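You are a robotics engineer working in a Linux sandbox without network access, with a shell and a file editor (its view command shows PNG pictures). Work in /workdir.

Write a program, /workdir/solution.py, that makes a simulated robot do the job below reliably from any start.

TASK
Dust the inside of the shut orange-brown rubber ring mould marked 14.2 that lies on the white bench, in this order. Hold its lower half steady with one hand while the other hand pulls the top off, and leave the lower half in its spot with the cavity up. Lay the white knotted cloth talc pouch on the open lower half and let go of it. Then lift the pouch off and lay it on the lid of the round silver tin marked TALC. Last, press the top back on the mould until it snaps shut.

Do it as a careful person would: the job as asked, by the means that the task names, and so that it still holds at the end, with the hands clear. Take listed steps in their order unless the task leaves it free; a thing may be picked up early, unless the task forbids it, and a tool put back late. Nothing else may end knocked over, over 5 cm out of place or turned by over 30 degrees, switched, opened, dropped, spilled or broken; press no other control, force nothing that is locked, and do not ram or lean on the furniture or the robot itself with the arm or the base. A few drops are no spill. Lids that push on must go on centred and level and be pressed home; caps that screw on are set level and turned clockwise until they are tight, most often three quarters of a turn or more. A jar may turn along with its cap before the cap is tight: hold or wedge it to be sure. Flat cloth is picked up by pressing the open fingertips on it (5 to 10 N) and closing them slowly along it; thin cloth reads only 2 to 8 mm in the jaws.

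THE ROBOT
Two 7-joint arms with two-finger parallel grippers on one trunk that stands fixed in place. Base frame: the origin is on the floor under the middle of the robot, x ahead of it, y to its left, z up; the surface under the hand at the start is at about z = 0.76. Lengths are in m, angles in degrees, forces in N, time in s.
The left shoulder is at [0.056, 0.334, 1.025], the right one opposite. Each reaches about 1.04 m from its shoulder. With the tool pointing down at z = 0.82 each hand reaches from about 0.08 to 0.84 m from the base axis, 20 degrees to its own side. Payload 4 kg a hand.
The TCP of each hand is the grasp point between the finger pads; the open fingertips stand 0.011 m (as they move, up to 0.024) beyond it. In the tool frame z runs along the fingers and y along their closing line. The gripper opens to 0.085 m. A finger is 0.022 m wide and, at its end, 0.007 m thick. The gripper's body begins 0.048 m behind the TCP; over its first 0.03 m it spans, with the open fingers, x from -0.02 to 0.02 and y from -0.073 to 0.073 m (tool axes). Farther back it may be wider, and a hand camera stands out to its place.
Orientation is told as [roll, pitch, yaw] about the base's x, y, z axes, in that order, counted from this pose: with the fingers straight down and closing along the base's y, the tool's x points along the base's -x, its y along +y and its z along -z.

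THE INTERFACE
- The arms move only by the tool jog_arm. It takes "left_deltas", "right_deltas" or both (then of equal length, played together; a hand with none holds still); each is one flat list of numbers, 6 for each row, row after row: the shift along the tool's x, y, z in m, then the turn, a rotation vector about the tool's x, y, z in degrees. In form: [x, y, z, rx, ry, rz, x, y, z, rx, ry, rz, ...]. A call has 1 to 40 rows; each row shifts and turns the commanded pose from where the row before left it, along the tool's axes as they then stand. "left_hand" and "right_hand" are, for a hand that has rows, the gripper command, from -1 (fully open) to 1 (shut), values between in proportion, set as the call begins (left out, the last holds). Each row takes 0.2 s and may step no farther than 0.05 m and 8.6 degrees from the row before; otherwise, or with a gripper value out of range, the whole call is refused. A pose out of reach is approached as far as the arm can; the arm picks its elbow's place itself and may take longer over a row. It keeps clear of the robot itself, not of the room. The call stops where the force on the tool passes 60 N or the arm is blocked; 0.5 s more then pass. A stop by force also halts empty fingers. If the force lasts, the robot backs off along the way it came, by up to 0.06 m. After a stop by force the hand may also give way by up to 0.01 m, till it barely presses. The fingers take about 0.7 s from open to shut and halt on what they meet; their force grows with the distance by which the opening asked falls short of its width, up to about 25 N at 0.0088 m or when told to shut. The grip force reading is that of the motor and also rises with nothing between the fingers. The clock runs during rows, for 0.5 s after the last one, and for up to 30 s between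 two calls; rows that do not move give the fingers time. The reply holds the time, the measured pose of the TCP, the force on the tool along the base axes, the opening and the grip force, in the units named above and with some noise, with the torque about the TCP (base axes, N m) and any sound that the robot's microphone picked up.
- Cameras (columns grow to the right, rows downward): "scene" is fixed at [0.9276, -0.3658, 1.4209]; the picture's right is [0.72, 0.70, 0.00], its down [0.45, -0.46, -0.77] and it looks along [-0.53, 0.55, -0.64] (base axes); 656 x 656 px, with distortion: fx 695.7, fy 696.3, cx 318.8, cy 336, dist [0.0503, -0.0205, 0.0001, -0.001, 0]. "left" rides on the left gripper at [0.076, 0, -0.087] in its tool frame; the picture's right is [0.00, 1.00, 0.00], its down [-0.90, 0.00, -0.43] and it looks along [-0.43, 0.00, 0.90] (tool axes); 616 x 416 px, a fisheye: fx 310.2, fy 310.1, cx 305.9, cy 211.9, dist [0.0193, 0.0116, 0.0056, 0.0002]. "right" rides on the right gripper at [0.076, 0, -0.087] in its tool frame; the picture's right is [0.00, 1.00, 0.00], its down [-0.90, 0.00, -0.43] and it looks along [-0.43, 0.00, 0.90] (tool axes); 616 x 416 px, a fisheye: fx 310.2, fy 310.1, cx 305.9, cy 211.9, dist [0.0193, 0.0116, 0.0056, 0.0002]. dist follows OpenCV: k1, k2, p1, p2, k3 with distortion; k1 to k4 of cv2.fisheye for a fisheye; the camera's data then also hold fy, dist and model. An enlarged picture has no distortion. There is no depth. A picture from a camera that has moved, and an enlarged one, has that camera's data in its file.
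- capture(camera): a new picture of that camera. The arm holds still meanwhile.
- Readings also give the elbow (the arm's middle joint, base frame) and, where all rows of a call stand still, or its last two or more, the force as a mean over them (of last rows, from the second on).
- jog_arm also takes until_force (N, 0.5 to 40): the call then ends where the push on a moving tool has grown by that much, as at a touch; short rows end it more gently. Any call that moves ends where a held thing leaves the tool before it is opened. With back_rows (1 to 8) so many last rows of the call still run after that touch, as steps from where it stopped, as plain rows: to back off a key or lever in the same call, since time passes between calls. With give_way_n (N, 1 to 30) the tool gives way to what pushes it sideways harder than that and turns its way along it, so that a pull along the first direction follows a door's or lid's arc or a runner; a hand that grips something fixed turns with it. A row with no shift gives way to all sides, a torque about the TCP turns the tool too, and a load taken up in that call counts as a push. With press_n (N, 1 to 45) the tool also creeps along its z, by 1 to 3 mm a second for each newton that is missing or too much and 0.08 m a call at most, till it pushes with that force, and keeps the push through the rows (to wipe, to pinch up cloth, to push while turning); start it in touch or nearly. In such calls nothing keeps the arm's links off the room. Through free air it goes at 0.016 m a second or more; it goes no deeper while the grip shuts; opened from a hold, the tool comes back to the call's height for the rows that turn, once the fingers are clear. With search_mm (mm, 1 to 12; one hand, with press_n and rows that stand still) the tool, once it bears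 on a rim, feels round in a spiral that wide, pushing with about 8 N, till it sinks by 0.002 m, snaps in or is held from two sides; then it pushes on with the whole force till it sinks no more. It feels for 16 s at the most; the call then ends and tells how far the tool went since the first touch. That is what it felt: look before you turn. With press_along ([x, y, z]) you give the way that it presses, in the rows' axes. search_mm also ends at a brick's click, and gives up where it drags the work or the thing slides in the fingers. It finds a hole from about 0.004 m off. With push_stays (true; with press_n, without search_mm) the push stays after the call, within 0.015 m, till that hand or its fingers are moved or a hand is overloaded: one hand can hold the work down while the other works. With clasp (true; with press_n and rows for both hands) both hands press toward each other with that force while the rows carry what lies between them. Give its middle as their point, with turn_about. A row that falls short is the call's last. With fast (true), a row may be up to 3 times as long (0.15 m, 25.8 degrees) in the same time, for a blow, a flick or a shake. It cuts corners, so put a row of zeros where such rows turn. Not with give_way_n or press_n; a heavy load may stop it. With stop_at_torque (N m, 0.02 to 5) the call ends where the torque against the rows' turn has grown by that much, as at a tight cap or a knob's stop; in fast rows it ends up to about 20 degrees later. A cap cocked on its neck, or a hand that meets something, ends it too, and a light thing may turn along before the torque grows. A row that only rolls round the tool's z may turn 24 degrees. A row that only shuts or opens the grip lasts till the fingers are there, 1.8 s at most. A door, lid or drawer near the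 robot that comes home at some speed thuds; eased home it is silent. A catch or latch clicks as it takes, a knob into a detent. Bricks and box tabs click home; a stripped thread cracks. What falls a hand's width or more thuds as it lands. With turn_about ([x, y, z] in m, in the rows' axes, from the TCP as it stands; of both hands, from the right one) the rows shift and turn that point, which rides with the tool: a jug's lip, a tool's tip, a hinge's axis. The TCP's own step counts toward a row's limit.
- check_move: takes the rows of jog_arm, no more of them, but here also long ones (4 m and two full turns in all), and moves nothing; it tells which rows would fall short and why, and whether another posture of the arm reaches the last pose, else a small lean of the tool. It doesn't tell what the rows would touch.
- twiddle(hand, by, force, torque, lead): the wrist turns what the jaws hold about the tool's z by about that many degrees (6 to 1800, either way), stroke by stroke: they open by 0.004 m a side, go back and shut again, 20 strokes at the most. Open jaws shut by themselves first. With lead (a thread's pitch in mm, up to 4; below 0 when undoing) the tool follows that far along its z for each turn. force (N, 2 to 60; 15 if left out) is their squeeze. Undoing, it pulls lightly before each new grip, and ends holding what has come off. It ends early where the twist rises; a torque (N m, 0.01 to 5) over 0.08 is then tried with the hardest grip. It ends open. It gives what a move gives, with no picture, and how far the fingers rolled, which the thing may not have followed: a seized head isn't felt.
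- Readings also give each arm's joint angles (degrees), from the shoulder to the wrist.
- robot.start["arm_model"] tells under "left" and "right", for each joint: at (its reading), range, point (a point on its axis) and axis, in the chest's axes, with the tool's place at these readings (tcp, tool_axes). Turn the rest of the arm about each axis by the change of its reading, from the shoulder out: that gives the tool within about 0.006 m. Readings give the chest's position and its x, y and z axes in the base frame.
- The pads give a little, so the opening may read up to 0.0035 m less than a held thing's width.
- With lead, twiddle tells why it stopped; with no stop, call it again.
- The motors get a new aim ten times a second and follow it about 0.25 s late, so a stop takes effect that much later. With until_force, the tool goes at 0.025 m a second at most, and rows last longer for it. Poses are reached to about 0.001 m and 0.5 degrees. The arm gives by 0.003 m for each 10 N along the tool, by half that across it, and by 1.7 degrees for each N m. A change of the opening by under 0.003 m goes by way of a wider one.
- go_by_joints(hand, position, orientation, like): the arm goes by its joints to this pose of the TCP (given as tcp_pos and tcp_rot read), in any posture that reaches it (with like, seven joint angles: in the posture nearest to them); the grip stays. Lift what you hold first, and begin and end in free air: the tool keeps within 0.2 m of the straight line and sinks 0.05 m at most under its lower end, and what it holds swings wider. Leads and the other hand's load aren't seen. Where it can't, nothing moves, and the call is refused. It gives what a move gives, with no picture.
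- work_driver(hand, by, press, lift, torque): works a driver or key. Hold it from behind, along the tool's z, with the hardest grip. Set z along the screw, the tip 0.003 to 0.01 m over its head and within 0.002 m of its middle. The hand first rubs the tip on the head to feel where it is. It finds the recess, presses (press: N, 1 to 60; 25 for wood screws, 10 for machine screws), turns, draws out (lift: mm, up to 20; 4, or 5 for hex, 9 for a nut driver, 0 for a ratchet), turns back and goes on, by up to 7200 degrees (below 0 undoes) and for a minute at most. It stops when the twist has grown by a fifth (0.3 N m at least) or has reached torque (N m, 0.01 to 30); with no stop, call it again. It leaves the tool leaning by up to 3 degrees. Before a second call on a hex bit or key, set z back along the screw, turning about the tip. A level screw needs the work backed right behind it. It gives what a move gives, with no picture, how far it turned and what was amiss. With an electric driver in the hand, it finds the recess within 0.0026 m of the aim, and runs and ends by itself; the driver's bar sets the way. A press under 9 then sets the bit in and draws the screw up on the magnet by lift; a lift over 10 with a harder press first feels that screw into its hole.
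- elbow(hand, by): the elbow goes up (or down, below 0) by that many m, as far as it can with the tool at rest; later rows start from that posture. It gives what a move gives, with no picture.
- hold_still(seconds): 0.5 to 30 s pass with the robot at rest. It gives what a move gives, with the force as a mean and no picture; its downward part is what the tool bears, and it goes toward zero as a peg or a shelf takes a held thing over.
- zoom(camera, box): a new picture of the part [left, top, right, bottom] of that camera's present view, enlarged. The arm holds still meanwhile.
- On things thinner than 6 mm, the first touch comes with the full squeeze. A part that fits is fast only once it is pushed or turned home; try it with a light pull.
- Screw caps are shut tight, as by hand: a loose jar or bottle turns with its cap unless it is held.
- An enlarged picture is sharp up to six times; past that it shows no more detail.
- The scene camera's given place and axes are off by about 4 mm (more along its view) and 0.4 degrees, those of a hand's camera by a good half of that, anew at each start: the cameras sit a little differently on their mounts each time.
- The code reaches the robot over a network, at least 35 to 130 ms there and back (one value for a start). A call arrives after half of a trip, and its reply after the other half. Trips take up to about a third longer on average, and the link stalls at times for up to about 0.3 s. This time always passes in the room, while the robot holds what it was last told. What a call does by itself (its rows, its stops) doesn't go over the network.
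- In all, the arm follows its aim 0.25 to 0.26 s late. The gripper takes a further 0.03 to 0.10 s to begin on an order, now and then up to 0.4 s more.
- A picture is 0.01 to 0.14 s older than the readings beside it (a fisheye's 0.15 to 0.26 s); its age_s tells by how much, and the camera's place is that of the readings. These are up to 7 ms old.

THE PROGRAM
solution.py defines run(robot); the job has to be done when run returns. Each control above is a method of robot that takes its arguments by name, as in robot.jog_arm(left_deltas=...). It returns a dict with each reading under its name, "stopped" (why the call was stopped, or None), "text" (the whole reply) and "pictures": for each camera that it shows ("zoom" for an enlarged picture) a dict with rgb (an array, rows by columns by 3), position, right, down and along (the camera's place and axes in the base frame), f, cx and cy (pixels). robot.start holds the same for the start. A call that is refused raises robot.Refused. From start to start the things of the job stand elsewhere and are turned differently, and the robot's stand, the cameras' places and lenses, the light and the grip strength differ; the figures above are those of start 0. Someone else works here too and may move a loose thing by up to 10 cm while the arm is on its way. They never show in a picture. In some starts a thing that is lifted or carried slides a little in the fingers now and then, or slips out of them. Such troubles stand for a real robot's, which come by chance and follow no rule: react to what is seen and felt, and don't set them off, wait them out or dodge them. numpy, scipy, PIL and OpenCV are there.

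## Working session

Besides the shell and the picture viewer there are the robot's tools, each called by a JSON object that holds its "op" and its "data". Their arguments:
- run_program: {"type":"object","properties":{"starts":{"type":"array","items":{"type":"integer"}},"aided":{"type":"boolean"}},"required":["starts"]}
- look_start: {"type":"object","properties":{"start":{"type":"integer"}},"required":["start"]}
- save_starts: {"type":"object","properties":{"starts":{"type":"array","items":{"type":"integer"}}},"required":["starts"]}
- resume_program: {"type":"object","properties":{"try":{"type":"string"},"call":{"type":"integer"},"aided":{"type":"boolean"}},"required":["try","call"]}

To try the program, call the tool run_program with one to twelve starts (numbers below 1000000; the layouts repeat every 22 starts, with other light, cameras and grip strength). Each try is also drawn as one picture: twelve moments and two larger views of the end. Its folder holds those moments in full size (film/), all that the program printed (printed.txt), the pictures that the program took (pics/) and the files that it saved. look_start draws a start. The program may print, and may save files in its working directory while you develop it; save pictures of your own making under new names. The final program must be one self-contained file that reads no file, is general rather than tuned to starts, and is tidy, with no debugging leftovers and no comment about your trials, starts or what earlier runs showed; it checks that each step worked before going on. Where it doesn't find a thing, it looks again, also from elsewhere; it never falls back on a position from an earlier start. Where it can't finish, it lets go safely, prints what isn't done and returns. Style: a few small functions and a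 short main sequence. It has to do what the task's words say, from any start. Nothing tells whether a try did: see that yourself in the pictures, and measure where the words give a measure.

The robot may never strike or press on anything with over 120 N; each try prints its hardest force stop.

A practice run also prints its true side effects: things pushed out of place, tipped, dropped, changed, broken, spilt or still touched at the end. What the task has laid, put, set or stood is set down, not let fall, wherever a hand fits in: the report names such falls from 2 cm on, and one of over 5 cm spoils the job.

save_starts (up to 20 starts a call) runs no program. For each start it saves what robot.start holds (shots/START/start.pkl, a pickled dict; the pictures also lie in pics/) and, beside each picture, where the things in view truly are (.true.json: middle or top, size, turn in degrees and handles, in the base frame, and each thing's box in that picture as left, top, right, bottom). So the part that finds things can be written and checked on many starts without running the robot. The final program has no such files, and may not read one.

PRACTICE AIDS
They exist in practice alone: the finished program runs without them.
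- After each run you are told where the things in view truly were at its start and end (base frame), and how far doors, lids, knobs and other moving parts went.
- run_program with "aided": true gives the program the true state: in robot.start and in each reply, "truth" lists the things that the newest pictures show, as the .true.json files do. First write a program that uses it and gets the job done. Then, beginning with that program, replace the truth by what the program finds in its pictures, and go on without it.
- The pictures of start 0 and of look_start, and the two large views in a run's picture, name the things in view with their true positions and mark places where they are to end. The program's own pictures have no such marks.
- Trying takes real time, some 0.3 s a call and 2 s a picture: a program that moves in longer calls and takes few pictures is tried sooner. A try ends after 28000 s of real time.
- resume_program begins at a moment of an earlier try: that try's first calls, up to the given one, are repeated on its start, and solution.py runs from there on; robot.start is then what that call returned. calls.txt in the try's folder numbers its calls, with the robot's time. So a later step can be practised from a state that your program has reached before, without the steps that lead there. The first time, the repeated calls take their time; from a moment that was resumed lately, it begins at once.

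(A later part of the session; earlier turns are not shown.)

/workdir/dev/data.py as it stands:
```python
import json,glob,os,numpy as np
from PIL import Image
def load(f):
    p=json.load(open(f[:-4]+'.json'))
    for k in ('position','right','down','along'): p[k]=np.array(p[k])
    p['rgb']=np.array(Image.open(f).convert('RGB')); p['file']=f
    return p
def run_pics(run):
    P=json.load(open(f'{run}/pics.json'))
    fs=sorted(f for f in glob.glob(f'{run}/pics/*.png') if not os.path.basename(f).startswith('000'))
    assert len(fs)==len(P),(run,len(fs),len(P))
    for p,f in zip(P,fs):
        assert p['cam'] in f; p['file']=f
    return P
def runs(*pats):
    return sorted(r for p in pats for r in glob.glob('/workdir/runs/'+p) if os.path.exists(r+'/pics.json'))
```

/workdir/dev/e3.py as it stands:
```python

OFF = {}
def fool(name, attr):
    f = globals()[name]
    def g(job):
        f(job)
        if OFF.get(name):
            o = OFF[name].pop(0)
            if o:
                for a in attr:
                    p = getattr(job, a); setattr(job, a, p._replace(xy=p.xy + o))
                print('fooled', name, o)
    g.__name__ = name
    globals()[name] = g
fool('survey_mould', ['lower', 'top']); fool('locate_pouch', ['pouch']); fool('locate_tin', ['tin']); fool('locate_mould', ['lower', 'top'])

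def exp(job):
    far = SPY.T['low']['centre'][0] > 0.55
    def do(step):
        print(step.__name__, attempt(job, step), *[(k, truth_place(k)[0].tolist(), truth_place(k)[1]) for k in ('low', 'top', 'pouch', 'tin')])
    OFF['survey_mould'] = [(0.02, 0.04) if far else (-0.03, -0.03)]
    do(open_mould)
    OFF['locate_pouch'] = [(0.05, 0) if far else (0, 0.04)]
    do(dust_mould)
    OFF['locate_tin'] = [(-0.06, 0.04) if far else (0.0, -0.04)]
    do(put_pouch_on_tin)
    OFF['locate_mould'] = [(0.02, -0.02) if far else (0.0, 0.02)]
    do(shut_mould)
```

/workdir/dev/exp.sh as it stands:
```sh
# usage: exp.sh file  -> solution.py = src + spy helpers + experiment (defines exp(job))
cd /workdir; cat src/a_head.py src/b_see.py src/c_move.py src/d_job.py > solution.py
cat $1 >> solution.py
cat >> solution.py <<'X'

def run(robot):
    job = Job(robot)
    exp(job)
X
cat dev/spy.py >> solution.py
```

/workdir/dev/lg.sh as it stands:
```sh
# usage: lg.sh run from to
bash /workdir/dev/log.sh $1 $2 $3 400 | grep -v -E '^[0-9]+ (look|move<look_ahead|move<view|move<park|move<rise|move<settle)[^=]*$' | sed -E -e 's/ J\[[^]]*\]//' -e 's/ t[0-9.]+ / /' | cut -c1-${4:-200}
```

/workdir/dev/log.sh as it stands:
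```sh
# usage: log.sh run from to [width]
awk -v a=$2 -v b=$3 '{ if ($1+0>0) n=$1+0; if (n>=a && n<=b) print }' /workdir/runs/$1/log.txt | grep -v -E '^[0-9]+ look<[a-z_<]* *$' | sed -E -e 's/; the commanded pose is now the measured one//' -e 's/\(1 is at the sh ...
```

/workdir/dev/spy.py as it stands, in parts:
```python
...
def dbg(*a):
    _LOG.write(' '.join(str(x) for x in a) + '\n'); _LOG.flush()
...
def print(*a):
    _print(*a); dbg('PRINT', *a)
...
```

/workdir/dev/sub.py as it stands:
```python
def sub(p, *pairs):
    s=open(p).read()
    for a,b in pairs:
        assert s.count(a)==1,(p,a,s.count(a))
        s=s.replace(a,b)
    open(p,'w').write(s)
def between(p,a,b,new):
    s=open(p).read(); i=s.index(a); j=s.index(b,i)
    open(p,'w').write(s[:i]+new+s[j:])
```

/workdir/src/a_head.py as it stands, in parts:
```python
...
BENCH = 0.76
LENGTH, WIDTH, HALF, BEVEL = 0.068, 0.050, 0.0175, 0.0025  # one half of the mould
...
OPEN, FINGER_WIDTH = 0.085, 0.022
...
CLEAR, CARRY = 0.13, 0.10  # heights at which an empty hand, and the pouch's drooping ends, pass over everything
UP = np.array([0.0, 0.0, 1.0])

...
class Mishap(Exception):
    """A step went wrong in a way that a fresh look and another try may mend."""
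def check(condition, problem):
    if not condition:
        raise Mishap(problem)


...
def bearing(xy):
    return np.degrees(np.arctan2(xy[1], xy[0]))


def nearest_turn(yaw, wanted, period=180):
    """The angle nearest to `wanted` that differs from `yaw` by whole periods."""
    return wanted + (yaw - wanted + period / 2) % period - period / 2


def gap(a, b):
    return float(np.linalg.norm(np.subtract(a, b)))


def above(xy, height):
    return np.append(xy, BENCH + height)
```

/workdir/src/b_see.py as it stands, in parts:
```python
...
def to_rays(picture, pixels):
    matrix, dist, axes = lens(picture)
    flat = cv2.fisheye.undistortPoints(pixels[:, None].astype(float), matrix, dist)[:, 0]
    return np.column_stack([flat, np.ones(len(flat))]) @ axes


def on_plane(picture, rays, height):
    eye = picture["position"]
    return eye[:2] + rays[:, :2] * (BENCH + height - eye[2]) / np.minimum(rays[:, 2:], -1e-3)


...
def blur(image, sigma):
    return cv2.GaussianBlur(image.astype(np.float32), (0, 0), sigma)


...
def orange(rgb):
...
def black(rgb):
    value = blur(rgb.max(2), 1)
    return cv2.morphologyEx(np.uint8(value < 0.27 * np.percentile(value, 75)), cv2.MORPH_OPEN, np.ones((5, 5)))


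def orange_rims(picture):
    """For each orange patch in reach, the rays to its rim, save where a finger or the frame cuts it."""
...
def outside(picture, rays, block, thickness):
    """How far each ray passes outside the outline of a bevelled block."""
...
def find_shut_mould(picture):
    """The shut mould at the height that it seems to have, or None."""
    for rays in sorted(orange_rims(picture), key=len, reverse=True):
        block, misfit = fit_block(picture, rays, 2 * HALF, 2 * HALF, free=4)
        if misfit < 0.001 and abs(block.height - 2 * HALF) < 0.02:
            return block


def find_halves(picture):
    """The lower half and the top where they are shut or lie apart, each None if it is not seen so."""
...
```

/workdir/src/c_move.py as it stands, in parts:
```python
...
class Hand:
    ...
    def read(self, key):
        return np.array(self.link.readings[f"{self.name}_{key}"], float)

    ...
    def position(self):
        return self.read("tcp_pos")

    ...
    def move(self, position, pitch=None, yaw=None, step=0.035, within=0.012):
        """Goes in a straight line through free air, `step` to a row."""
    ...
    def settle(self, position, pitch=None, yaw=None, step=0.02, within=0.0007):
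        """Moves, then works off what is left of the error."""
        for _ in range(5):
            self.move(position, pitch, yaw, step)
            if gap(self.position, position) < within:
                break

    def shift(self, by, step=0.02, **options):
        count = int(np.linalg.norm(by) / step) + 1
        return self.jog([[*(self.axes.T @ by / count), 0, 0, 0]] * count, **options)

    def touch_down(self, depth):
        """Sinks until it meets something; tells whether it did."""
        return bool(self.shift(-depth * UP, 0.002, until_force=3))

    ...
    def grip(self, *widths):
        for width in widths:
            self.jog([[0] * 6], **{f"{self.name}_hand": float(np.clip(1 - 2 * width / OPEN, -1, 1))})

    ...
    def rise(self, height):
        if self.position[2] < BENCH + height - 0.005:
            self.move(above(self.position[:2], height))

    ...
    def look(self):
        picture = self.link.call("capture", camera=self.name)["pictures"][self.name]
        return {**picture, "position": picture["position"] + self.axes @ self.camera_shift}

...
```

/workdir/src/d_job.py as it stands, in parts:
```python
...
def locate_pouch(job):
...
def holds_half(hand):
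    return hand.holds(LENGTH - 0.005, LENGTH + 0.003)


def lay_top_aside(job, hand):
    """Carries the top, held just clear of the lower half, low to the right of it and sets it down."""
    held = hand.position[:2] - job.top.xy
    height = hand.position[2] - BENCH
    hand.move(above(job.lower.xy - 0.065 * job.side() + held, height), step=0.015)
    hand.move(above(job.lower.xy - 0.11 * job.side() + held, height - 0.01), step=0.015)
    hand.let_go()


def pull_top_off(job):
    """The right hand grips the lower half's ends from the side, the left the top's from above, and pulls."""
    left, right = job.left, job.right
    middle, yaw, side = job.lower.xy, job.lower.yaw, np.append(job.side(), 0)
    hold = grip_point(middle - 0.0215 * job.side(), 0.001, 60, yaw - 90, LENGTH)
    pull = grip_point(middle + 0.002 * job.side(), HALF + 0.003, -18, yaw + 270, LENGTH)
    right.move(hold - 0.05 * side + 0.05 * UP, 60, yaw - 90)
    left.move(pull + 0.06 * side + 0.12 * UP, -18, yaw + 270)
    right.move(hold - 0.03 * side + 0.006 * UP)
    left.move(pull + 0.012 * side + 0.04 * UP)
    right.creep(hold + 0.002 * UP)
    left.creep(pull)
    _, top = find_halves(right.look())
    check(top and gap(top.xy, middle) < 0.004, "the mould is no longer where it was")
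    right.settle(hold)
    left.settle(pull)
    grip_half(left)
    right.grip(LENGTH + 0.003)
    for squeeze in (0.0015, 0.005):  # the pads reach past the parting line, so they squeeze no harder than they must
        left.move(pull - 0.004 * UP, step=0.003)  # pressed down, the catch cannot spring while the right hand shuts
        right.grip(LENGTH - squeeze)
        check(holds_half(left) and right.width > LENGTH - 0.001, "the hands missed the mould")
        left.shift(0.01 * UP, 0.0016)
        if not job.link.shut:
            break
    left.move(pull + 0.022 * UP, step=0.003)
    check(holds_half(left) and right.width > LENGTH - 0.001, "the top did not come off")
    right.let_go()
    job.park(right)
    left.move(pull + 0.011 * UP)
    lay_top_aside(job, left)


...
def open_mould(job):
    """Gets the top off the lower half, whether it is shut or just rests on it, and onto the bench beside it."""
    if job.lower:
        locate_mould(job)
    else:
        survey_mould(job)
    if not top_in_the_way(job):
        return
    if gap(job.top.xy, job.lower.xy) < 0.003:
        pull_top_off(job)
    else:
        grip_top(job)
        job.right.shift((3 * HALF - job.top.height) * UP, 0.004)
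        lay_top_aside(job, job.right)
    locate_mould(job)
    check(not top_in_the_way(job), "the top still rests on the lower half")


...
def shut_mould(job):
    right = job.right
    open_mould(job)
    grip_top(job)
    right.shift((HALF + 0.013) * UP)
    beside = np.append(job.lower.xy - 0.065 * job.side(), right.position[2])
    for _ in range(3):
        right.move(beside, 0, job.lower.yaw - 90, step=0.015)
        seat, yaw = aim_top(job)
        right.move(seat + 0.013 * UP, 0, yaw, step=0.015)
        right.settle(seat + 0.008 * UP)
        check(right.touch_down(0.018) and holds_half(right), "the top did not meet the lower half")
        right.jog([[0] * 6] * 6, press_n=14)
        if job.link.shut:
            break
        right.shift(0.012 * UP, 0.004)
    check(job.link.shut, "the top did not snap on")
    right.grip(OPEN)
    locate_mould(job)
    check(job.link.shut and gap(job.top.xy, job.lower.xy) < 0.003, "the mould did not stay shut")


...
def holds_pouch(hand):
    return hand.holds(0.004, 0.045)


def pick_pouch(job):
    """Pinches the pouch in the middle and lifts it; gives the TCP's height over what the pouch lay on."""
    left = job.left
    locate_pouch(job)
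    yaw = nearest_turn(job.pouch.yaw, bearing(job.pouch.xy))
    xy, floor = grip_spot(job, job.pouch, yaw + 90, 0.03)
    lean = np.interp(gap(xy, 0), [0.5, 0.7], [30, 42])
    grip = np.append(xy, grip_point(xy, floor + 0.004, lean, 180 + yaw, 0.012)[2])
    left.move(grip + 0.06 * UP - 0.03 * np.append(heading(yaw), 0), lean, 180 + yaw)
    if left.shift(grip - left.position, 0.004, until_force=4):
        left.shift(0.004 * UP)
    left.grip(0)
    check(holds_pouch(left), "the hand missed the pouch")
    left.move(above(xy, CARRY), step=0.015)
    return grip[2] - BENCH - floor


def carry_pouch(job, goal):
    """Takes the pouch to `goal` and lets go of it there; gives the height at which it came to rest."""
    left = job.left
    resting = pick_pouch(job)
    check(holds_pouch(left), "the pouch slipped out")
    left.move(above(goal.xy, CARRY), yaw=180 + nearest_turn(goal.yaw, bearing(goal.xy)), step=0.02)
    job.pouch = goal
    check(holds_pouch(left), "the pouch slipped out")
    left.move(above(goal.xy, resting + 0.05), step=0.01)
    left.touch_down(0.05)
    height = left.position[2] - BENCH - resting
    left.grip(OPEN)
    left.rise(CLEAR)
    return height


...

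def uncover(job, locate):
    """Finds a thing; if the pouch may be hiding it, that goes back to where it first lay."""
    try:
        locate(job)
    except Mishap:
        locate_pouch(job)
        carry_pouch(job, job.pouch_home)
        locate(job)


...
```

```bash
cd /workdir && bash dev/lg.sh 033_start1002 18 75 230; grep -n None -B3 -A3 runs/026_start1004/log.txt | cut -c1-200
```

```text
   > find_halves (0.5196 -0.1494 yaw 0.1 h 0.0175 t 0.0) (0.5196 -0.1494 yaw 0.1 h 0.0350 t 0.0)
   > find_halves (0.5194 -0.1494 yaw -0.1 h 0.0175 t 0.0) (0.5194 -0.1494 yaw -0.1 h 0.0350 t 0.0)
24 move<pull_top_off R [0.5183, -0.235, 0.8296] [0.4, 59.9, -89.7] F[0.9, 0.5, 0.3] w0.0851 g0.1  
25 move<pull_top_off L [0.5196, -0.0835, 0.9197] [-0.2, -18.1, -89.9] F[-0.1, -0.1, 1.4] w0.0855 g0.1  
26 move<pull_top_off R [0.518, -0.213, 0.783] [-0.5, 60.2, -90.4] F[0.0, -0.1, 0.0] w0.0851 g0.1  
27 move<pull_top_off L [0.5179, -0.1283, 0.8405] [-0.1, -18.1, -90.0] F[0.7, 0.0, 0.8] w0.0855 g0.1  
28 shift<creep R [0.5216, -0.1898, 0.7808] [-0.5, 60.1, -90.4] F[0.3, 1.0, 0.0] w0.0851 g0.0  
29 shift<creep L [0.5203, -0.1443, 0.8005] [-0.1, -18.1, -90.0] F[0.4, -0.1, -0.1] w0.0855 g0.0  
   > find_halves (0.5194 -0.1500 yaw -0.2 h 0.0175 t 0.0) (0.5194 -0.1500 yaw -0.2 h 0.0350 t 0.0)
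38 grip<grip_half L [0.5195, -0.1419, 0.7996] [-0.2, -17.9, -90.0] F[0.3, 0.5, -0.3] w0.0713 g0.2  
39 grip<grip_half L [0.5199, -0.1418, 0.7998] [-0.1, -17.9, -90.0] F[1.3, 0.3, -0.1] w0.0678 g1.6  
40 grip<grip_half L [0.5192, -0.1423, 0.8001] [-0.1, -17.9, -90.0] F[-0.3, 0.0, 0.5] w0.0678 g26.7  
41 grip<pull_top_off R [0.519, -0.1856, 0.7793] [0.9, 60.2, -89.2] F[0.7, 0.0, 0.8] w0.0711 g0.0  
42 move<pull_top_off L [0.5193, -0.1424, 0.8001] [-0.1, -17.9, -90.0] F[-1.1, 2.2, 5.4] w0.0678 g26.4  
43 grip<pull_top_off R [0.5193, -0.1857, 0.7794] [1.0, 60.2, -89.2] F[0.0, 0.3, 0.1] w0.068 g5.0  
44 shift<pull_top_off L [0.5187, -0.1414, 0.8058] [0.1, -17.8, -90.0] F[-0.7, -0.4, -1.0] w0.0678 g26.5 ['heard: pop']  top=[0.519, -0.15, 0.792, -90.0, 0]
45 move<pull_top_off L [0.5197, -0.1424, 0.8223] [0.2, -18.2, -90.2] F[-0.4, 0.3, -0.9] w0.0678 g25.7   top=[0.52, -0.151, 0.798, -90.0, 2]
46 grip<let_go R [0.5194, -0.1859, 0.7795] [0.9, 60.2, -89.3] F[-0.1, -0.2, -1.1] w0.0846 g0.1  
47 shift<let_go R [0.5192, -0.2194, 0.8048] [0.9, 60.1, -89.2] F[-0.2, 0.0, 0.3] w0.0846 g0.0  
50 move<pull_top_off L [0.519, -0.1425, 0.8118] [-0.2, -17.9, -90.1] F[-1.1, -0.3, 1.3] w0.0678 g25.1   low=[0.518, -0.151, 0.77, -90.0, 0] top=[0.519, -0.151, 0.787, -90.0, 2]
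51 move<lay_top_aside L [0.5195, -0.2084, 0.8122] [-0.2, -17.8, -90.1] F[-1.0, 1.2, 1.1] w0.0678 g25.3   low=[0.519, -0.216, 0.77, -88.0, 0] top=[0.519, -0.216, 0.788, -90.0, 2]
52 move<lay_top_aside L [0.5208, -0.2497, 0.8114] [0.3, -18.1, -90.2] F[0.6, 6.0, 8.9] w0.0678 g25.9   low=[0.521, -0.257, 0.77, -87.0, 0] top=[0.521, -0.258, 0.787, -90.0, 1]
53 shift<touch_down L [0.5204, -0.2507, 0.8113] [0.1, -18.1, -90.2] F[1.0, 0.6, 0.7] w0.0678 g25.7 ['heard: snap', 'TOUCH'] 
54 grip<let_go L [0.5191, -0.2521, 0.8111] [0.2, -18.1, -90.2] F[1.2, 0.2, -0.4] w0.0853 g0.0  
55 shift<let_go L [0.5203, -0.2381, 0.8521] [0.2, -18.1, -90.2] F[0.1, -0.7, -0.1] w0.0853 g0.1  
   > find_halves (0.5192 -0.2583 yaw 0.9 h 0.0175 t 0.0) (0.5192 -0.2583 yaw 0.9 h 0.0350 t 0.0)
   > find_halves (0.5198 -0.2572 yaw 0.8 h 0.0175 t 0.0) (0.5198 -0.2572 yaw 0.8 h 0.0350 t 0.0)
PRINT open_mould: the top still rests on the lower half
   > find_halves (0.5196 -0.2578 yaw 0.3 h 0.0175 t 0.0) (0.5196 -0.2578 yaw 0.3 h 0.0350 t 0.0)
64 move<pull_top_off R [0.5204, -0.3448, 0.8292] [0.3, 59.8, -89.8] F[-0.3, 0.3, 0.1] w0.0846 g0.0  
65 move<pull_top_off L [0.5179, -0.1874, 0.9224] [-0.3, -18.0, -89.5] F[-0.2, -0.7, -1.0] w0.0853 g0.0  
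66 move<pull_top_off R [0.5208, -0.3222, 0.7855] [-0.5, 60.0, -89.9] F[-0.1, 0.9, -0.1] w0.0846 g0.0  
67 move<pull_top_off L [0.5196, -0.2393, 0.8387] [-0.3, -18.0, -89.6] F[0.9, 0.2, -0.3] w0.0853 g0.0  
68 shift<creep R [0.5195, -0.2947, 0.7813] [-0.4, 59.9, -89.9] F[-0.6, 0.8, -0.7] w0.0846 g0.1  
69 shift<creep L [0.5197, -0.2528, 0.7999] [-0.2, -18.0, -89.6] F[-0.6, -0.5, -0.9] w0.0853 g0.2  
   > find_halves (0.5196 -0.2584 yaw 0.6 h 0.0175 t 0.0) (0.5196 -0.2584 yaw 0.6 h 0.0350 t 0.0)
74 grip<grip_half L [0.519, -0.2506, 0.7998] [-0.2, -18.1, -89.6] F[-0.1, -0.4, 0.7] w0.0708 g0.1  
75 grip<grip_half L [0.5194, -0.2504, 0.8001] [-0.1, -18.1, -89.6] F[0.8, 0.1, -0.1] w0.0679 g1.9 ['heard: pop'] 
56-49 look<look_ahead<locate_pouch  
57-50 move<look_ahead<locate_pouch t78.7 L [0.4907, 0.0051, 0.92] [0.2, 29.0, -180.0] F[0.3, 0.0, -0.8] w0.0853 g0.1 J[63, 28, 20, 105, 23, 30, -65]  
58-51 look<look_ahead<locate_pouch  
59:   > find_pouch None
60-52 move<look_ahead<locate_pouch t85.0 L [0.531, 0.1927, 0.921] [0.0, 29.0, -180.0] F[-0.3, 0.1, 0.6] w0.0853 g0.1 J[34, 19, 14, 119, 21, 17, -40]  
61-53 look<look_ahead<locate_pouch  
62-54 move<look_ahead<locate_pouch t86.3 L [0.4907, 0.2149, 0.921] [0.0, 29.1, -180.0] F[-0.2, -0.2, -0.4] w0.0853 g0.1 J[37, 14, 18, 127, 24, 14, -43]  
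--
137-119 move<rise<let_go t187.0 R [0.5711, -0.1525, 0.8908] [0.0, -0.1, -89.7] F[0.7, -0.2, 0.2] w0.085 g0.0 J[-2, 45, -39, 79, 29, 66, 50]  
138-120 move<view<locate_mould t188.2 R [0.5677, -0.2067, 0.8991] [0.1, 0.0, -90.0] F[0.3, 0.7, -0.6] w0.085 g0.1 J[-8, 42, -39, 82, 28, 65, 54]  
139-121 look<view<locate_mould  
140:   > find_halves None None
141-122 move<view<locate_mould t189.9 R [0.4803, -0.2257, 0.9001] [0.1, 0.0, -90.1] F[-0.6, 1.0, -0.6] w0.085 g0.1 J[-15, 33, -43, 101, 27, 57, 51]  
142-123 look<view<locate_mould  
143-124 move<view<locate_mould t191.6 R [0.5694, -0.1351, 0.8991] [-0.2, 0.0, -90.1] F[0.1, 0.1, -0.7] w0.085 g0.1 J[0, 45, -39, 77, 29, 68, 48]  
```

```bash
cd /workdir && ls shots | wc -l && cat > dev/t13.py <<'X'
import sys,glob; sys.path.insert(0,'dev')
exec(open('src/a_head.py').read()+open('src/b_see.py').read())
from data import *
def warm(rgb):
    red, green, blue = cv2.split(blur(rgb, 0.7))
    total = red + green + blue + 12
    w = (red - blue) / total
    return w-np.median(w[total >= np.percentile(total, 70)])
pic=load('runs/033_start1006/pics/205_right.png'); print('shadow',warm(pic['rgb'])[190:209,290:336].max(1).round(3))
rows=[]
for f in sorted(glob.glob('shots/*/pics/000_right.png'))+[f for r in runs('*') for f in sorted(glob.glob(r+'/pics/00[2-6]_right.png'))]:
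    pic=load(f); w=warm(pic['rgb'])
    m=np.uint8(w>0.09); n,lab,st,cen=cv2.connectedComponentsWithStats(cv2.erode(m,np.ones((5,5))))
    best=None
    for i in range(1,n):
        if st[i,4]<200: continue
        xy=on_plane(pic,to_rays(pic,cen[i:i+1]),2*HALF)[0]
        if gap(xy,[0.52,-0.1])<0.1 and (best is None or st[i,4]>st[best,4]): best=i
    if best: rows.append((*np.percentile(w[lab==best],[10,50]).round(3),np.median(pic['rgb'][lab==best],0),f))
rows.sort(key=lambda r:r[1])
print(len(rows))
for r in rows[:8]+rows[-2:]: print(*r)
X
python3 dev/t13.py
```

```text
40
shadow [0.077 0.086 0.092 0.098 0.102 0.105 0.107 0.111 0.113 0.114 0.113 0.11
 0.108 0.105 0.103 0.102 0.103 0.106 0.114]
130
0.1 0.117 [255. 210. 178.] shots/18/pics/000_right.png
0.131 0.151 [252. 193. 155.] shots/39/pics/000_right.png
0.143 0.161 [222. 165. 128.] shots/1/pics/000_right.png
0.137 0.162 [255. 196. 154.] shots/0/pics/000_right.png
0.142 0.162 [221. 161. 126.] shots/2/pics/000_right.png
0.147 0.168 [218. 162. 126.] shots/16/pics/000_right.png
0.147 0.169 [240. 175. 141.] shots/17/pics/000_right.png
0.149 0.169 [241. 179. 145.] shots/3/pics/000_right.png
0.206 0.225 [141.  88.  63.] /workdir/runs/011_start19/pics/006_right.png
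0.207 0.225 [120.  78.  57.] /workdir/runs/011_start9/pics/006_right.png
```

```bash
cd /workdir && python3 - <<'X'
import sys,glob; sys.path.insert(0,'dev')
exec(open('src/a_head.py').read()+open('src/b_see.py').read())
from data import *
ims=[]
for f in ['shots/18/pics/000_right.png','shots/39/pics/000_right.png']:
    pic=load(f); red, green, blue = cv2.split(blur(pic['rgb'], 0.7))
    total = red + green + blue + 12
    w = (red - blue) / total; w-=np.median(w[total >= np.percentile(total, 70)])
    c=cv2.applyColorMap(np.uint8(np.clip(w/0.2,0,1)*255),cv2.COLORMAP_JET)[...,::-1]
    ims.append(np.hstack([pic['rgb'],c]))
Image.fromarray(np.vstack(ims)).save('/tmp/a.png')
X
```

```text
(no output)
```

View /tmp/a.png

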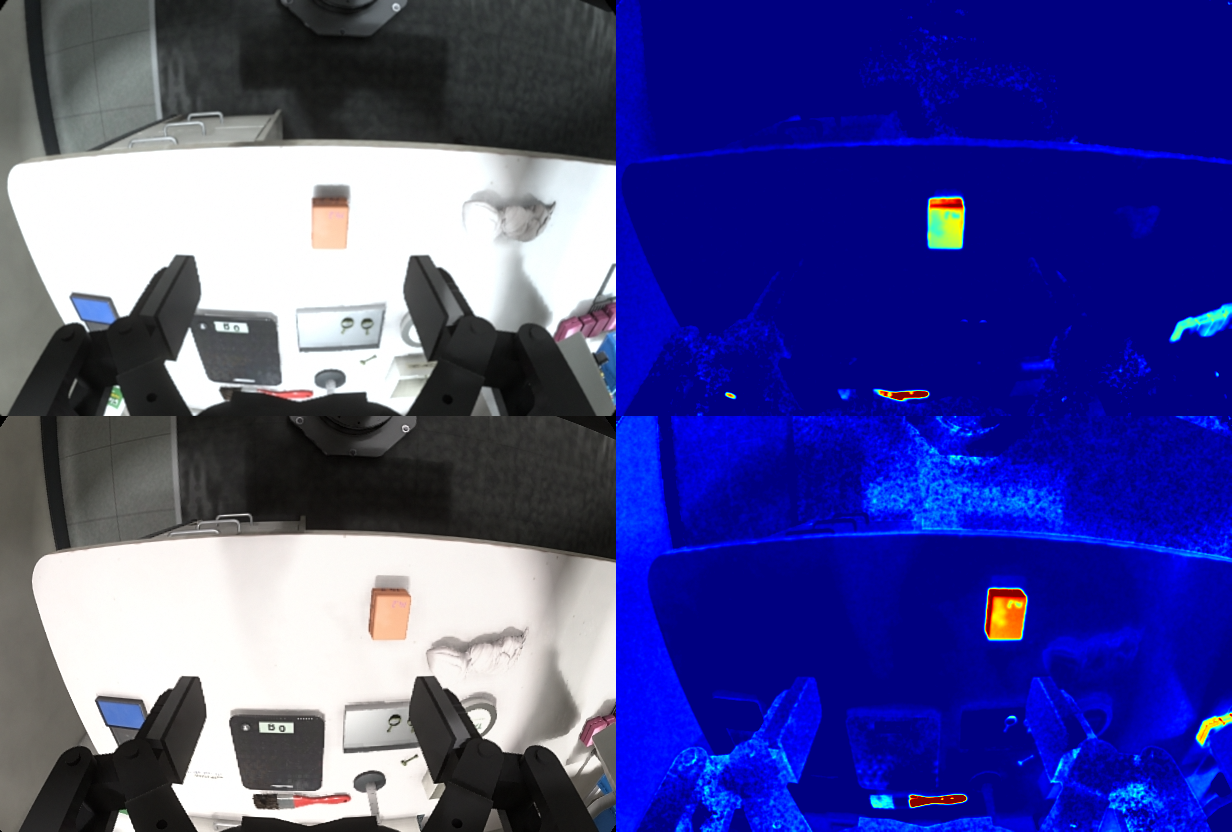

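```bash
cd /workdir && python3 - <<'X'
exec(open('dev/sub.py').read())
between('src/b_see.py','def orange(rgb):','def black(rgb):','''def orange(rgb):
    """The mould's colour. Dark places must show more of it than glaring ones: the shadows beside it are tinted."""
    red, green, blue = cv2.split(blur(rgb, 0.7))
    total = red + green + blue + 12
    warmth, bright = (red - blue) / total, np.percentile(total, 70)
    warmth -= np.median(warmth[total >= bright])
    hue = (green - blue) / np.maximum(red - blue, 1)
    needed = np.interp(total / bright, [0.6, 0.85], [0.14, 0.075])
    core = np.uint8((warmth > needed) & (hue > 0.08) & (hue < 0.62) & (total > 60))
    core = cv2.morphologyEx(core, cv2.MORPH_OPEN, np.ones((3, 3)))
    return cv2.dilate(core, np.ones((5, 5))) & (warmth > np.minimum(needed, 0.09)) & (total > 60)


''')
X
python3 dev/t12.py new2; cat > dev/t14.py <<'X'
import sys,glob,json; sys.path.insert(0,'dev')
exec(open('src/a_head.py').read()+open('src/b_see.py').read())
from data import *
out=[]
for f in sorted(glob.glob('shots/*/pics/000_right.png')):
    pic=load(f); T=json.load(open(f[:-4]+'.true.json')); T=T if isinstance(T,list) else T.get('things',T.get('truth'))
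    t=[t for t in T if t['name']=='mould top' and t['centre'][0]<0.7]
    b=find_shut_mould(pic)
    out.append(f.split('/')[1]+':'+(str((1000*(b.xy-t[0]['centre'][:2])).round().astype(int).tolist()) if b and t else 'None' if t else 'n/a'))
print(*out)
X
python3 dev/t14.py
```

```text
held 31 own [0.17 0.19 0.25 0.74 0.74 0.75] other [0. 0. 0. 0. 0. 0.] h [-5.9 -0.7  8.5]
   worst [('033_start1006/221_right.png', np.float64(0.75)), ('033_start1006/257_right.png', np.float64(0.74)), ('033_start1006/241_right.png', np.float64(0.73)), ('021_start210/136_right.png', np.float64(0.42)), ('026_start1002/152_right.png', np.float64(0.4))]
shut 38 own [0.17 0.21 0.32 0.99 1.35 1.42] other [0.8  1.63 2.38 3.45 3.6  3.63] h [0. 0. 0.]
   worst [('020_start27/007_right.png', np.float64(1.42)), ('020_start27/144_right.png', np.float64(1.24)), ('020_start19/007_right.png', np.float64(0.95)), ('021_start19/144_right.png', np.float64(0.91)), ('020_start19/009_right.png', np.float64(0.86))]
half 268 own [0.16 0.19 0.54 1.36 2.3  2.9 ] other [1.27 2.06 2.79 3.05 3.1  3.29] h [0. 0. 0.]
   worst [('030_start1006/255_right.png', np.float64(2.9)), ('031_start1005/277_right.png', np.float64(2.68)), ('031_start1005/275_right.png', np.float64(2.33)), ('020_start27/134_right.png', np.float64(2.28)), ('031_start1005/288_right.png', np.float64(2.03))]
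heap 19 own [3.22 3.27 3.6  4.   4.   4.  ] other [2.14 2.3  2.72 3.92 3.98 4.  ] h [0. 0. 0.]
0:[-4, 1] 1:[-1, 2] 10:[3, 1] 11:[0, 0] 12:[0, 2] 13:[4, 1] 14:[2, 3] 15:[2, 0] 16:[-1, 2] 17:[6, -4] 18:None 19:[5, 1] 2:[4, 4] 20:[9, 2] 21:[6, 0] 22:[2, 4] 23:[5, -3] 24:[1, 2] 25:[-2, 2] 26:[0, 2] 27:[2, 6] 28:[0, 3] 29:[2, 2] 3:[4, 4] 30:[3, 4] 31:[1, 0] 32:[3, 2] 33:[-1, 0] 34:[3, 2] 35:[0, 2] 36:[7, 3] 37:[0, 3] 38:[-1, 1] 39:[5, 4] 4:[-3, 1] 5:[3, 3] 6:[0, 0] 7:[3, 2] 8:[2, 2] 9:[3, 5]
```

```bash
cd /workdir && grep -h "touch_down<carry_pouch" -B12 runs/026_start100[1-4]/log.txt | grep -E "touch_down|grip<pick" | sed -E 's/ J\[[^]]*\]//' | cut -c1-150; python3 - <<'X'
exec(open('dev/sub.py').read())
sub('src/a_head.py',("UP = np.array","HOVER = 0.02  # the top is carried this far over the lower half: more than it can slide in the fingers\nUP = np.array"))
sub('src/d_job.py',
('''    """Carries the top, held just clear of the lower half, low to the right of it and sets it down."""''',
 '''    """Carries the top, which hovers over the lower half, to the right of it and sets it down."""'''),
("held, height - 0.01), step=0.015)","held, height - HOVER), step=0.015)"),
("""    left.move(pull + 0.022 * UP, step=0.003)
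""","""    left.move(pull + HOVER * UP, step=0.003)
"""),
("""    left.move(pull + 0.011 * UP)
""",""),
("job.right.shift((3 * HALF - job.top.height) * UP, 0.004)","job.right.shift((2 * HALF + HOVER - job.top.height) * UP, 0.004)"),
("""    right.shift((HALF + 0.013) * UP)
""","""    right.shift((HALF + HOVER) * UP)
    job.link.shut = False
"""),
("""        right.move(seat + 0.013 * UP, 0, yaw, step=0.015)
        right.settle(seat + 0.008 * UP)
        check(right.touch_down(0.018) and holds_half(right), "the top did not meet the lower half")
""","""        right.move(seat + HOVER * UP, 0, yaw, step=0.015)
        right.settle(seat + 0.01 * UP)
        check(right.touch_down(0.02) and holds_half(right), "the top did not meet the lower half")
"""),
("right.shift(0.012 * UP, 0.004)","right.shift(HOVER * UP, 0.004)"),
("""    left.move(pull + 0.06 * side + 0.12 * UP, -18, yaw + 270)
""","""    left.move(pull + 0.06 * side + 0.12 * UP, -18, yaw + 270)
    confirm_mould(job, 0.003)
"""),
("""    _, top = find_halves(right.look())
    check(top and gap(top.xy, middle) < 0.004, "the mould is no longer where it was")
""","""    confirm_mould(job, 0.0015)
"""),
("def pull_top_off(job):",'''def confirm_mould(job, tolerance):
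    """Checks that the right hand sees the shut mould's outline where it should be."""
    picture = job.right.look()
    misses = [np.abs(outside(picture, rays, job.top, 2 * HALF)).mean() for rays in orange_rims(picture)]
    dbg('confirm', misses)
    check(min(misses, default=1) < tolerance, "the mould is no longer where it was")


def pull_top_off(job):'''))
X
```

```text
62 grip<pick_pouch<carry_pouch t98.8 L [0.6334, 0.0895, 0.7933] [-0.3, 38.5, -126.7] F[-0.6, 0.4, 3.7] w0.0138 g33.6   pouch=[0.636, 0.089, 0.779, 0, 
66 shift<touch_down<carry_pouch t108.9 L [0.5713, -0.1005, 0.814] [-0.1, 38.4, 179.9] F[-0.8, -1.0, 1.6] w0.0136 g33.3 ['TOUCH']  pouch=[0.572, -0.105
87 grip<pick_pouch<carry_pouch t135.8 L [0.5714, -0.1032, 0.81] [0.2, 34.9, -171.7] F[-1.5, -0.1, 4.3] w0.0135 g32.9   pouch=[0.575, -0.105, 0.792, 0,
91 shift<touch_down<carry_pouch t146.1 L [0.7932, 0.1011, 0.8189] [-0.1, 35.0, -138.3] F[0.0, -0.4, 1.3] w0.0131 g31.6 ['TOUCH']  pouch=[0.797, 0.101,
60 grip<pick_pouch<carry_pouch t101.2 L [0.4724, 0.1544, 0.7941] [0.4, 30.2, -96.2] F[-0.8, -0.6, 4.4] w0.0136 g26.7   pouch=[0.474, 0.162, 0.778, 0, 
64 shift<touch_down<carry_pouch t112.2 L [0.5151, -0.1489, 0.8153] [-0.1, 29.9, 179.8] F[-0.3, -0.7, 1.2] w0.0133 g26.0 ['TOUCH']  pouch=[0.522, -0.15
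85 grip<pick_pouch<carry_pouch t139.8 L [0.5261, -0.1526, 0.8101] [0.6, 33.1, -176.2] F[-0.8, 0.3, 2.5] w0.0165 g26.4   pouch=[0.524, -0.153, 0.793, 0
89 shift<touch_down<carry_pouch t150.2 L [0.7458, 0.0508, 0.8189] [0.1, 33.1, -138.9] F[-0.9, -0.8, 1.9] w0.0163 g25.2 ['TOUCH']  pouch=[0.746, 0.048,
58 grip<pick_pouch<carry_pouch t99.0 L [0.5041, 0.1601, 0.7931] [-0.1, 31.9, -75.5] F[-0.2, 0.2, 4.4] w0.0118 g37.8   pouch=[0.5, 0.162, 0.778, 0, 0]
62 shift<touch_down<carry_pouch t109.8 L [0.5216, -0.1006, 0.814] [0.0, 32.0, 179.9] F[-0.4, -0.1, 2.0] w0.0113 g37.5 ['TOUCH']  pouch=[0.524, -0.098,
83 grip<pick_pouch<carry_pouch t138.9 L [0.5133, -0.1, 0.8121] [-0.1, 31.3, -173.4] F[-1.6, 0.5, 3.0] w0.0133 g36.9   pouch=[0.526, -0.098, 0.792, 0, 
87 shift<touch_down<carry_pouch t149.5 L [0.7436, 0.103, 0.8208] [-0.1, 31.5, -137.6] F[-0.8, -0.6, 2.0] w0.0132 g35.3 ['TOUCH']  pouch=[0.749, 0.115,
66 grip<pick_pouch<carry_pouch t105.0 L [0.6172, 0.2556, 0.7926] [0.5, 40.1, -124.0] F[-1.2, -0.1, 4.7] w0.0159 g31.1   pouch=[0.628, 0.272, 0.778, 0,
70 shift<touch_down<carry_pouch t116.8 L [0.5701, -0.1482, 0.8142] [0.2, 40.1, -180.0] F[-0.5, 0.1, 1.7] w0.015 g28.9 ['TOUCH']  pouch=[0.59, -0.148, 
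91 grip<pick_pouch<carry_pouch t144.1 L [0.5728, -0.152, 0.8121] [0.3, 35.8, -172.6] F[-0.7, -0.6, 4.6] w0.0157 g30.9   pouch=[0.593, -0.15, 0.791, 0,
95 shift<touch_down<carry_pouch t154.0 L [0.7938, 0.0475, 0.8216] [0.1, 35.8, -138.4] F[0.6, 0.4, 1.8] w0.0144 g29.3 ['TOUCH']  pouch=[0.811, 0.061, 0
```

```bash
cd /workdir && python3 - <<'X'
exec(open('dev/sub.py').read())
between('src/d_job.py','def carry_pouch(job, goal):','def uncover(job, locate):','''def lower_pouch(job, goal, resting):
    """Carries the held pouch over `goal` and lowers it until it bears; tells whether that was at the goal's height."""
    left = job.left
    left.move(above(left.position[:2], CARRY), step=0.015)
    check(holds_pouch(left), "the pouch slipped out")
    left.move(above(goal.xy, CARRY), yaw=180 + nearest_turn(goal.yaw, bearing(goal.xy)), step=0.02)
    job.pouch = goal
    check(holds_pouch(left), "the pouch slipped out")
    left.move(above(goal.xy, resting + 0.05), step=0.01)
    left.touch_down(0.05)
    return left.position[2] - BENCH - resting > goal.height - 0.005


def carry_pouch(job, goal):
    """Lays the pouch on `goal` and lets go of it; if nothing is felt there, where it first lay."""
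    resting = pick_pouch(job)
    landed = lower_pouch(job, goal, resting)
    if not landed:
        lower_pouch(job, job.pouch_home, resting)
    job.left.grip(OPEN)
    job.left.rise(CLEAR)
    check(landed, "there was nothing under the pouch")


def lay_pouch_on(job, target):
    for _ in range(2):
        carry_pouch(job, target)
        locate_pouch(job)
        if gap(job.pouch.xy, target.xy) < 0.02:
            return
    raise Mishap("the pouch does not lie squarely on it")


''')
sub('src/d_job.py',("""    left.move(above(xy, CARRY), step=0.015)
""",""),
('"""Pinches the pouch in the middle and lifts it; gives','"""Pinches the pouch in the middle; gives'))
X
bash dev/exp.sh dev/e3.py
```

```text
(no output)
```

{"op": "run_program", "data": {"starts": [1002,1006,18], "aided": true}}

```text
start 1002: the program ran to its end; ended at 260 s after 176 calls; force stops 0; side effects: none; picture: runs/034_start1002/film.png
truly, at the start (base frame, m): ring mould middle [0.52, -0.15, 0.77], turned -90.0 degrees; talc pouch middle [0.47, 0.16, 0.778]; talc tin lid middle [0.745, 0.05, 0.778], turned -90.0 degrees; mould top middle [0.52, -0.15, 0.786], turned -90.0 degrees; emergency stop middle [0.705, 0.313, 1.057], slid to 0.0 (shut 0.0, open 0.007); bench scale tare button middle [0.734, -0.375, 0.779], slid to -0.0 (shut 0.0, open 0.002); wax ring middle [0.741, -0.11, 0.767], turned -104.0 degrees; steel ring tray middle [0.75, -0.12, 0.768], turned -88.0 degrees; wax ring middle [0.746, -0.069, 0.767], turned -82.0 degrees; heat key middle [0.747, 0.359, 0.989], slid to -0.0 (shut 0.0, open 0.002); zero key middle [0.743, 0.363, 0.963], slid to -0.0 (shut 0.0, open 0.002); bench scale middle [0.82, -0.32, 0.769], turned -90.0 degrees; rubber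 stamp middle [0.74, -0.49, 0.796], turned -84.0 degrees; fan key middle [0.767, 0.381, 0.989], slid to -0.0 (shut 0.0, open 0.002); time minus key middle [0.762, 0.385, 0.963], slid to -0.0 (shut 0.0, open 0.002); talc tin middle [0.745, 0.05, 0.771], turned -90.0 degrees
truly, at the end (base frame, m): ring mould middle [0.52, -0.15, 0.77], turned -89.0 degrees; talc pouch middle [0.747, 0.012, 0.798]; talc tin lid middle [0.745, 0.05, 0.778], turned -90.0 degrees; mould top middle [0.52, -0.15, 0.786], turned -89.0 degrees; wax ring middle [0.741, -0.11, 0.767], turned -104.0 degrees; steel ring tray middle [0.75, -0.12, 0.768], turned -88.0 degrees; wax ring middle [0.746, -0.069, 0.767], turned -82.0 degrees; bench scale tare button middle [0.734, -0.375, 0.779], slid to -0.0 (shut 0.0, open 0.002); talc tin middle [0.745, 0.05, 0.771], turned -90.0 degrees; bench scale middle [0.82, -0.32, 0.769], turned -90.0 degrees; rubber stamp middle [0.74, -0.49, 0.796], turned -84.0 degrees; wax offcut middle [0.852, -0.053, 0.764], turned -50.0 degrees; ring size mandrel middle [0.92, -0.13, 0.837], turned -90.0 degrees; wax offcut middle [0.881, 0.079, 0.767], turned -80.0 degrees
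truly, parts that move: emergency stop slides from 0 (shut) to 7 (open) mm: 0 at the start, 0 to 0 on the way, 0 at the end; bench scale tare button slides from 0 (shut) to 2 (open) mm: -0 at the start, -0 to -0 on the way, -0 at the end; heat key slides from 0 (shut) to 2 (open) mm: -0 at the start, -0 to -0 on the way, -0 at the end; zero key slides from 0 (shut) to 2 (open) mm: -0 at the start, -0 to -0 on the way, -0 at the end; fan key slides from 0 (shut) to 2 (open) mm: -0 at the start, -0 to -0 on the way, -0 at the end; time minus key slides from 0 (shut) to 2 (open) mm: -0 at the start, -0 to -0 on the way, -0 at the end; top unit drawer slides from 0 (shut) to 370 (open) mm: -0 at the start, -0 to -0 on the way, -0 at the end; second unit drawer slides from 0 (shut) to 370 (open) mm: 0 at the start, 0 to 0 on the way, 0 at the end
fooled survey_mould (-0.03, -0.03)
open_mould: the mould is no longer where it was
open_mould True ('low', [0.519, -0.15, 0.77], -90.0) ('top', [0.521, -0.244, 0.769], -90.0) ('pouch', [0.47, 0.16, 0.778], None) ('tin', [0.745, 0.05, 0.778], -90.0)
fooled locate_pouch (0, 0.04)
dust_mould True ('low', [0.519, -0.15, 0.77], -90.0) ('top', [0.521, -0.244, 0.769], -90.0) ('pouch', [0.515, -0.151, 0.792], None) ('tin', [0.745, 0.05, 0.778], -90.0)
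fooled locate_tin (0.0, -0.04)
put_pouch_on_tin True ('low', [0.519, -0.15, 0.77], -90.0) ('top', [0.521, -0.244, 0.769], -90.0) ('pouch', [0.747, 0.012, 0.798], None) ('tin', [0.745, 0.05, 0.778], -90.0)
fooled locate_mould (0.0, 0.02)
shut_mould: the lower half is no longer where it was
shut_mould True ('low', [0.52, -0.15, 0.77], -89.0) ('top', [0.52, -0.15, 0.786], -89.0) ('pouch', [0.747, 0.012, 0.798], None) ('tin', [0.745, 0.05, 0.778], -90.0)

start 1006: the program ran to its end; ended at 284 s after 183 calls; force stops 0; side effects: none; picture: runs/034_start1006/film.png
truly, at the start (base frame, m): ring mould middle [0.57, -0.1, 0.77], turned -90.0 degrees; talc pouch middle [0.622, 0.218, 0.778]; talc tin lid middle [0.795, 0.1, 0.778], turned -90.0 degrees; emergency stop middle [0.755, 0.363, 1.057], slid to 0.0 (shut 0.0, open 0.007); mould top middle [0.57, -0.1, 0.786], turned -90.0 degrees; power switch middle [0.745, 0.372, 0.964], turned to 90.0 degrees (shut 0.0, open 90.0); heat key middle [0.797, 0.409, 0.989], slid to -0.0 (shut 0.0, open 0.002); fan key middle [0.817, 0.431, 0.989], slid to -0.0 (shut 0.0, open 0.002); back key middle [0.836, 0.453, 0.989], slid to -0.0 (shut 0.0, open 0.002); time plus key middle [0.832, 0.457, 0.963], slid to -0.0 (shut 0.0, open 0.002); talc tin middle [0.795, 0.1, 0.771], turned -90.0 degrees; stop key middle [0.856, 0.475, 0.989], slid to -0.0 (shut 0.0, open 0.002); temp minus key middle [0.852, 0.479, 0.963], slid to -0.0 (shut 0.0, open 0.002)
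truly, at the end (base frame, m): ring mould middle [0.57, -0.099, 0.77], turned -90.0 degrees; talc pouch middle [0.799, 0.101, 0.801]; talc tin lid middle [0.795, 0.1, 0.778], turned -90.0 degrees; mould top middle [0.57, -0.099, 0.786], turned -90.0 degrees; wax ring middle [0.791, -0.06, 0.767], turned -104.0 degrees; steel ring tray middle [0.8, -0.07, 0.768], turned -88.0 degrees; wax ring middle [0.796, -0.019, 0.767], turned -82.0 degrees; bench scale tare button middle [0.784, -0.325, 0.779], slid to -0.0 (shut 0.0, open 0.002); talc tin middle [0.795, 0.1, 0.771], turned -90.0 degrees; bench scale middle [0.87, -0.27, 0.769], turned -90.0 degrees; rubber stamp middle [0.79, -0.44, 0.796], turned -84.0 degrees; wax offcut middle [0.902, -0.003, 0.764], turned -50.0 degrees; ring size mandrel middle [0.97, -0.08, 0.837], turned -90.0 degrees; wax offcut middle [0.931, 0.129, 0.767], turned -80.0 degrees
truly, parts that move: emergency stop slides from 0 (shut) to 7 (open) mm: 0 at the start, 0 to 0 on the way, 0 at the end; power switch turns from 0 (shut) to 90 (open) degrees: 90 at the start, 90 to 90 on the way, 90 at the end; heat key slides from 0 (shut) to 2 (open) mm: -0 at the start, -0 to -0 on the way, -0 at the end; fan key slides from 0 (shut) to 2 (open) mm: -0 at the start, -0 to -0 on the way, -0 at the end; back key slides from 0 (shut) to 2 (open) mm: -0 at the start, -0 to -0 on the way, -0 at the end; time plus key slides from 0 (shut) to 2 (open) mm: -0 at the start, -0 to -0 on the way, -0 at the end; stop key slides from 0 (shut) to 2 (open) mm: -0 at the start, -0 to -0 on the way, -0 at the end; temp minus key slides from 0 (shut) to 2 (open) mm: -0 at the start, -0 to -0 on the way, -0 at the end
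fooled survey_mould (0.02, 0.04)
open_mould: the mould is no longer where it was
open_mould True ('low', [0.571, -0.1, 0.77], -90.0) ('top', [0.569, -0.21, 0.769], -90.0) ('pouch', [0.622, 0.218, 0.778], None) ('tin', [0.795, 0.1, 0.778], -90.0)
fooled locate_pouch (0.05, 0)
dust_mould: the hand missed the pouch
dust_mould True ('low', [0.571, -0.1, 0.77], -90.0) ('top', [0.569, -0.21, 0.769], -90.0) ('pouch', [0.574, -0.105, 0.794], None) ('tin', [0.795, 0.1, 0.778], -90.0)
fooled locate_tin (-0.06, 0.04)
put_pouch_on_tin: there was nothing under the pouch
put_pouch_on_tin True ('low', [0.571, -0.1, 0.77], -90.0) ('top', [0.569, -0.21, 0.769], -90.0) ('pouch', [0.799, 0.101, 0.801], None) ('tin', [0.795, 0.1, 0.778], -90.0)
fooled locate_mould (0.02, -0.02)
shut_mould: the right hand met something
shut_mould True ('low', [0.57, -0.099, 0.77], -90.0) ('top', [0.57, -0.099, 0.786], -90.0) ('pouch', [0.799, 0.101, 0.801], None) ('tin', [0.795, 0.1, 0.778], -90.0)

start 18: the program ran to its end; ended at 308 s after 198 calls; force stops 0; side effects: none; picture: runs/034_start18/film.png
truly, at the start (base frame, m): ring mould middle [0.57, -0.1, 0.77], turned -90.0 degrees; talc pouch middle [0.571, 0.2, 0.778]; talc tin lid middle [0.795, 0.1, 0.778], turned -90.0 degrees; emergency stop middle [0.755, 0.363, 1.057], slid to 0.0 (shut 0.0, open 0.007); power switch middle [0.745, 0.372, 0.964], turned to 90.0 degrees (shut 0.0, open 90.0); mould top middle [0.57, -0.1, 0.786], turned -90.0 degrees; heat key middle [0.797, 0.409, 0.989], slid to -0.0 (shut 0.0, open 0.002); zero key middle [0.793, 0.413, 0.963], slid to -0.0 (shut 0.0, open 0.002); fan key middle [0.817, 0.431, 0.989], slid to -0.0 (shut 0.0, open 0.002); talc tin middle [0.795, 0.1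, 0.771], turned -90.0 degrees; back key middle [0.836, 0.453, 0.989], slid to -0.0 (shut 0.0, open 0.002); time plus key middle [0.832, 0.457, 0.963], slid to -0.0 (shut 0.0, open 0.002); stop key middle [0.856, 0.475, 0.989], slid to -0.0 (shut 0.0, open 0.002); temp minus key middle [0.852, 0.479, 0.963], slid to -0.0 (shut 0.0, open 0.002)
truly, at the end (base frame, m): ring mould middle [0.571, -0.098, 0.77], turned -89.0 degrees; talc pouch middle [0.796, 0.097, 0.801]; talc tin lid middle [0.795, 0.1, 0.778], turned -90.0 degrees; mould top middle [0.571, -0.098, 0.786], turned -89.0 degrees; wax ring middle [0.791, -0.06, 0.767], turned -104.0 degrees; steel ring tray middle [0.8, -0.07, 0.768], turned -88.0 degrees; wax ring middle [0.796, -0.019, 0.767], turned -82.0 degrees; bench scale tare button middle [0.784, -0.325, 0.779], slid to -0.0 (shut 0.0, open 0.002); talc tin middle [0.795, 0.1, 0.771], turned -90.0 degrees; bench scale middle [0.87, -0.27, 0.769], turned -90.0 degrees; rubber stamp middle [0.79, -0.44, 0.796], turned -84.0 degrees; wax offcut middle [0.902, -0.003, 0.764], turned -50.0 degrees; ring size mandrel middle [0.97, -0.08, 0.837], turned -90.0 degrees; wax offcut middle [0.931, 0.129, 0.767], turned -80.0 degrees
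truly, parts that move: emergency stop slides from 0 (shut) to 7 (open) mm: 0 at the start, 0 to 0 on the way, 0 at the end; power switch turns from 0 (shut) to 90 (open) degrees: 90 at the start, 90 to 90 on the way, 90 at the end; heat key slides from 0 (shut) to 2 (open) mm: -0 at the start, -0 to -0 on the way, -0 at the end; zero key slides from 0 (shut) to 2 (open) mm: -0 at the start, -0 to -0 on the way, -0 at the end; fan key slides from 0 (shut) to 2 (open) mm: -0 at the start, -0 to -0 on the way, -0 at the end; back key slides from 0 (shut) to 2 (open) mm: -0 at the start, -0 to -0 on the way, -0 at the end; time plus key slides from 0 (shut) to 2 (open) mm: -0 at the start, -0 to -0 on the way, -0 at the end; stop key slides from 0 (shut) to 2 (open) mm: -0 at the start, -0 to -0 on the way, -0 at the end
fooled survey_mould (0.02, 0.04)
open_mould: the mould is no longer where it was
open_mould True ('low', [0.571, -0.101, 0.77], -90.0) ('top', [0.572, -0.211, 0.769], -90.0) ('pouch', [0.571, 0.2, 0.778], None) ('tin', [0.795, 0.1, 0.778], -90.0)
fooled locate_pouch (0.05, 0)
dust_mould: the hand missed the pouch
dust_mould True ('low', [0.571, -0.101, 0.77], -90.0) ('top', [0.572, -0.211, 0.769], -90.0) ('pouch', [0.566, -0.104, 0.793], None) ('tin', [0.795, 0.1, 0.778], -90.0)
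fooled locate_tin (-0.06, 0.04)
put_pouch_on_tin: there was nothing under the pouch
put_pouch_on_tin True ('low', [0.571, -0.101, 0.77], -90.0) ('top', [0.572, -0.211, 0.769], -90.0) ('pouch', [0.796, 0.097, 0.801], None) ('tin', [0.795, 0.1, 0.778], -90.0)
fooled locate_mould (0.02, -0.02)
shut_mould: the right hand met something
shut_mould True ('low', [0.571, -0.098, 0.77], -89.0) ('top', [0.571, -0.098, 0.786], -89.0) ('pouch', [0.796, 0.097, 0.801], None) ('tin', [0.795, 0.1, 0.778], -90.0)
```

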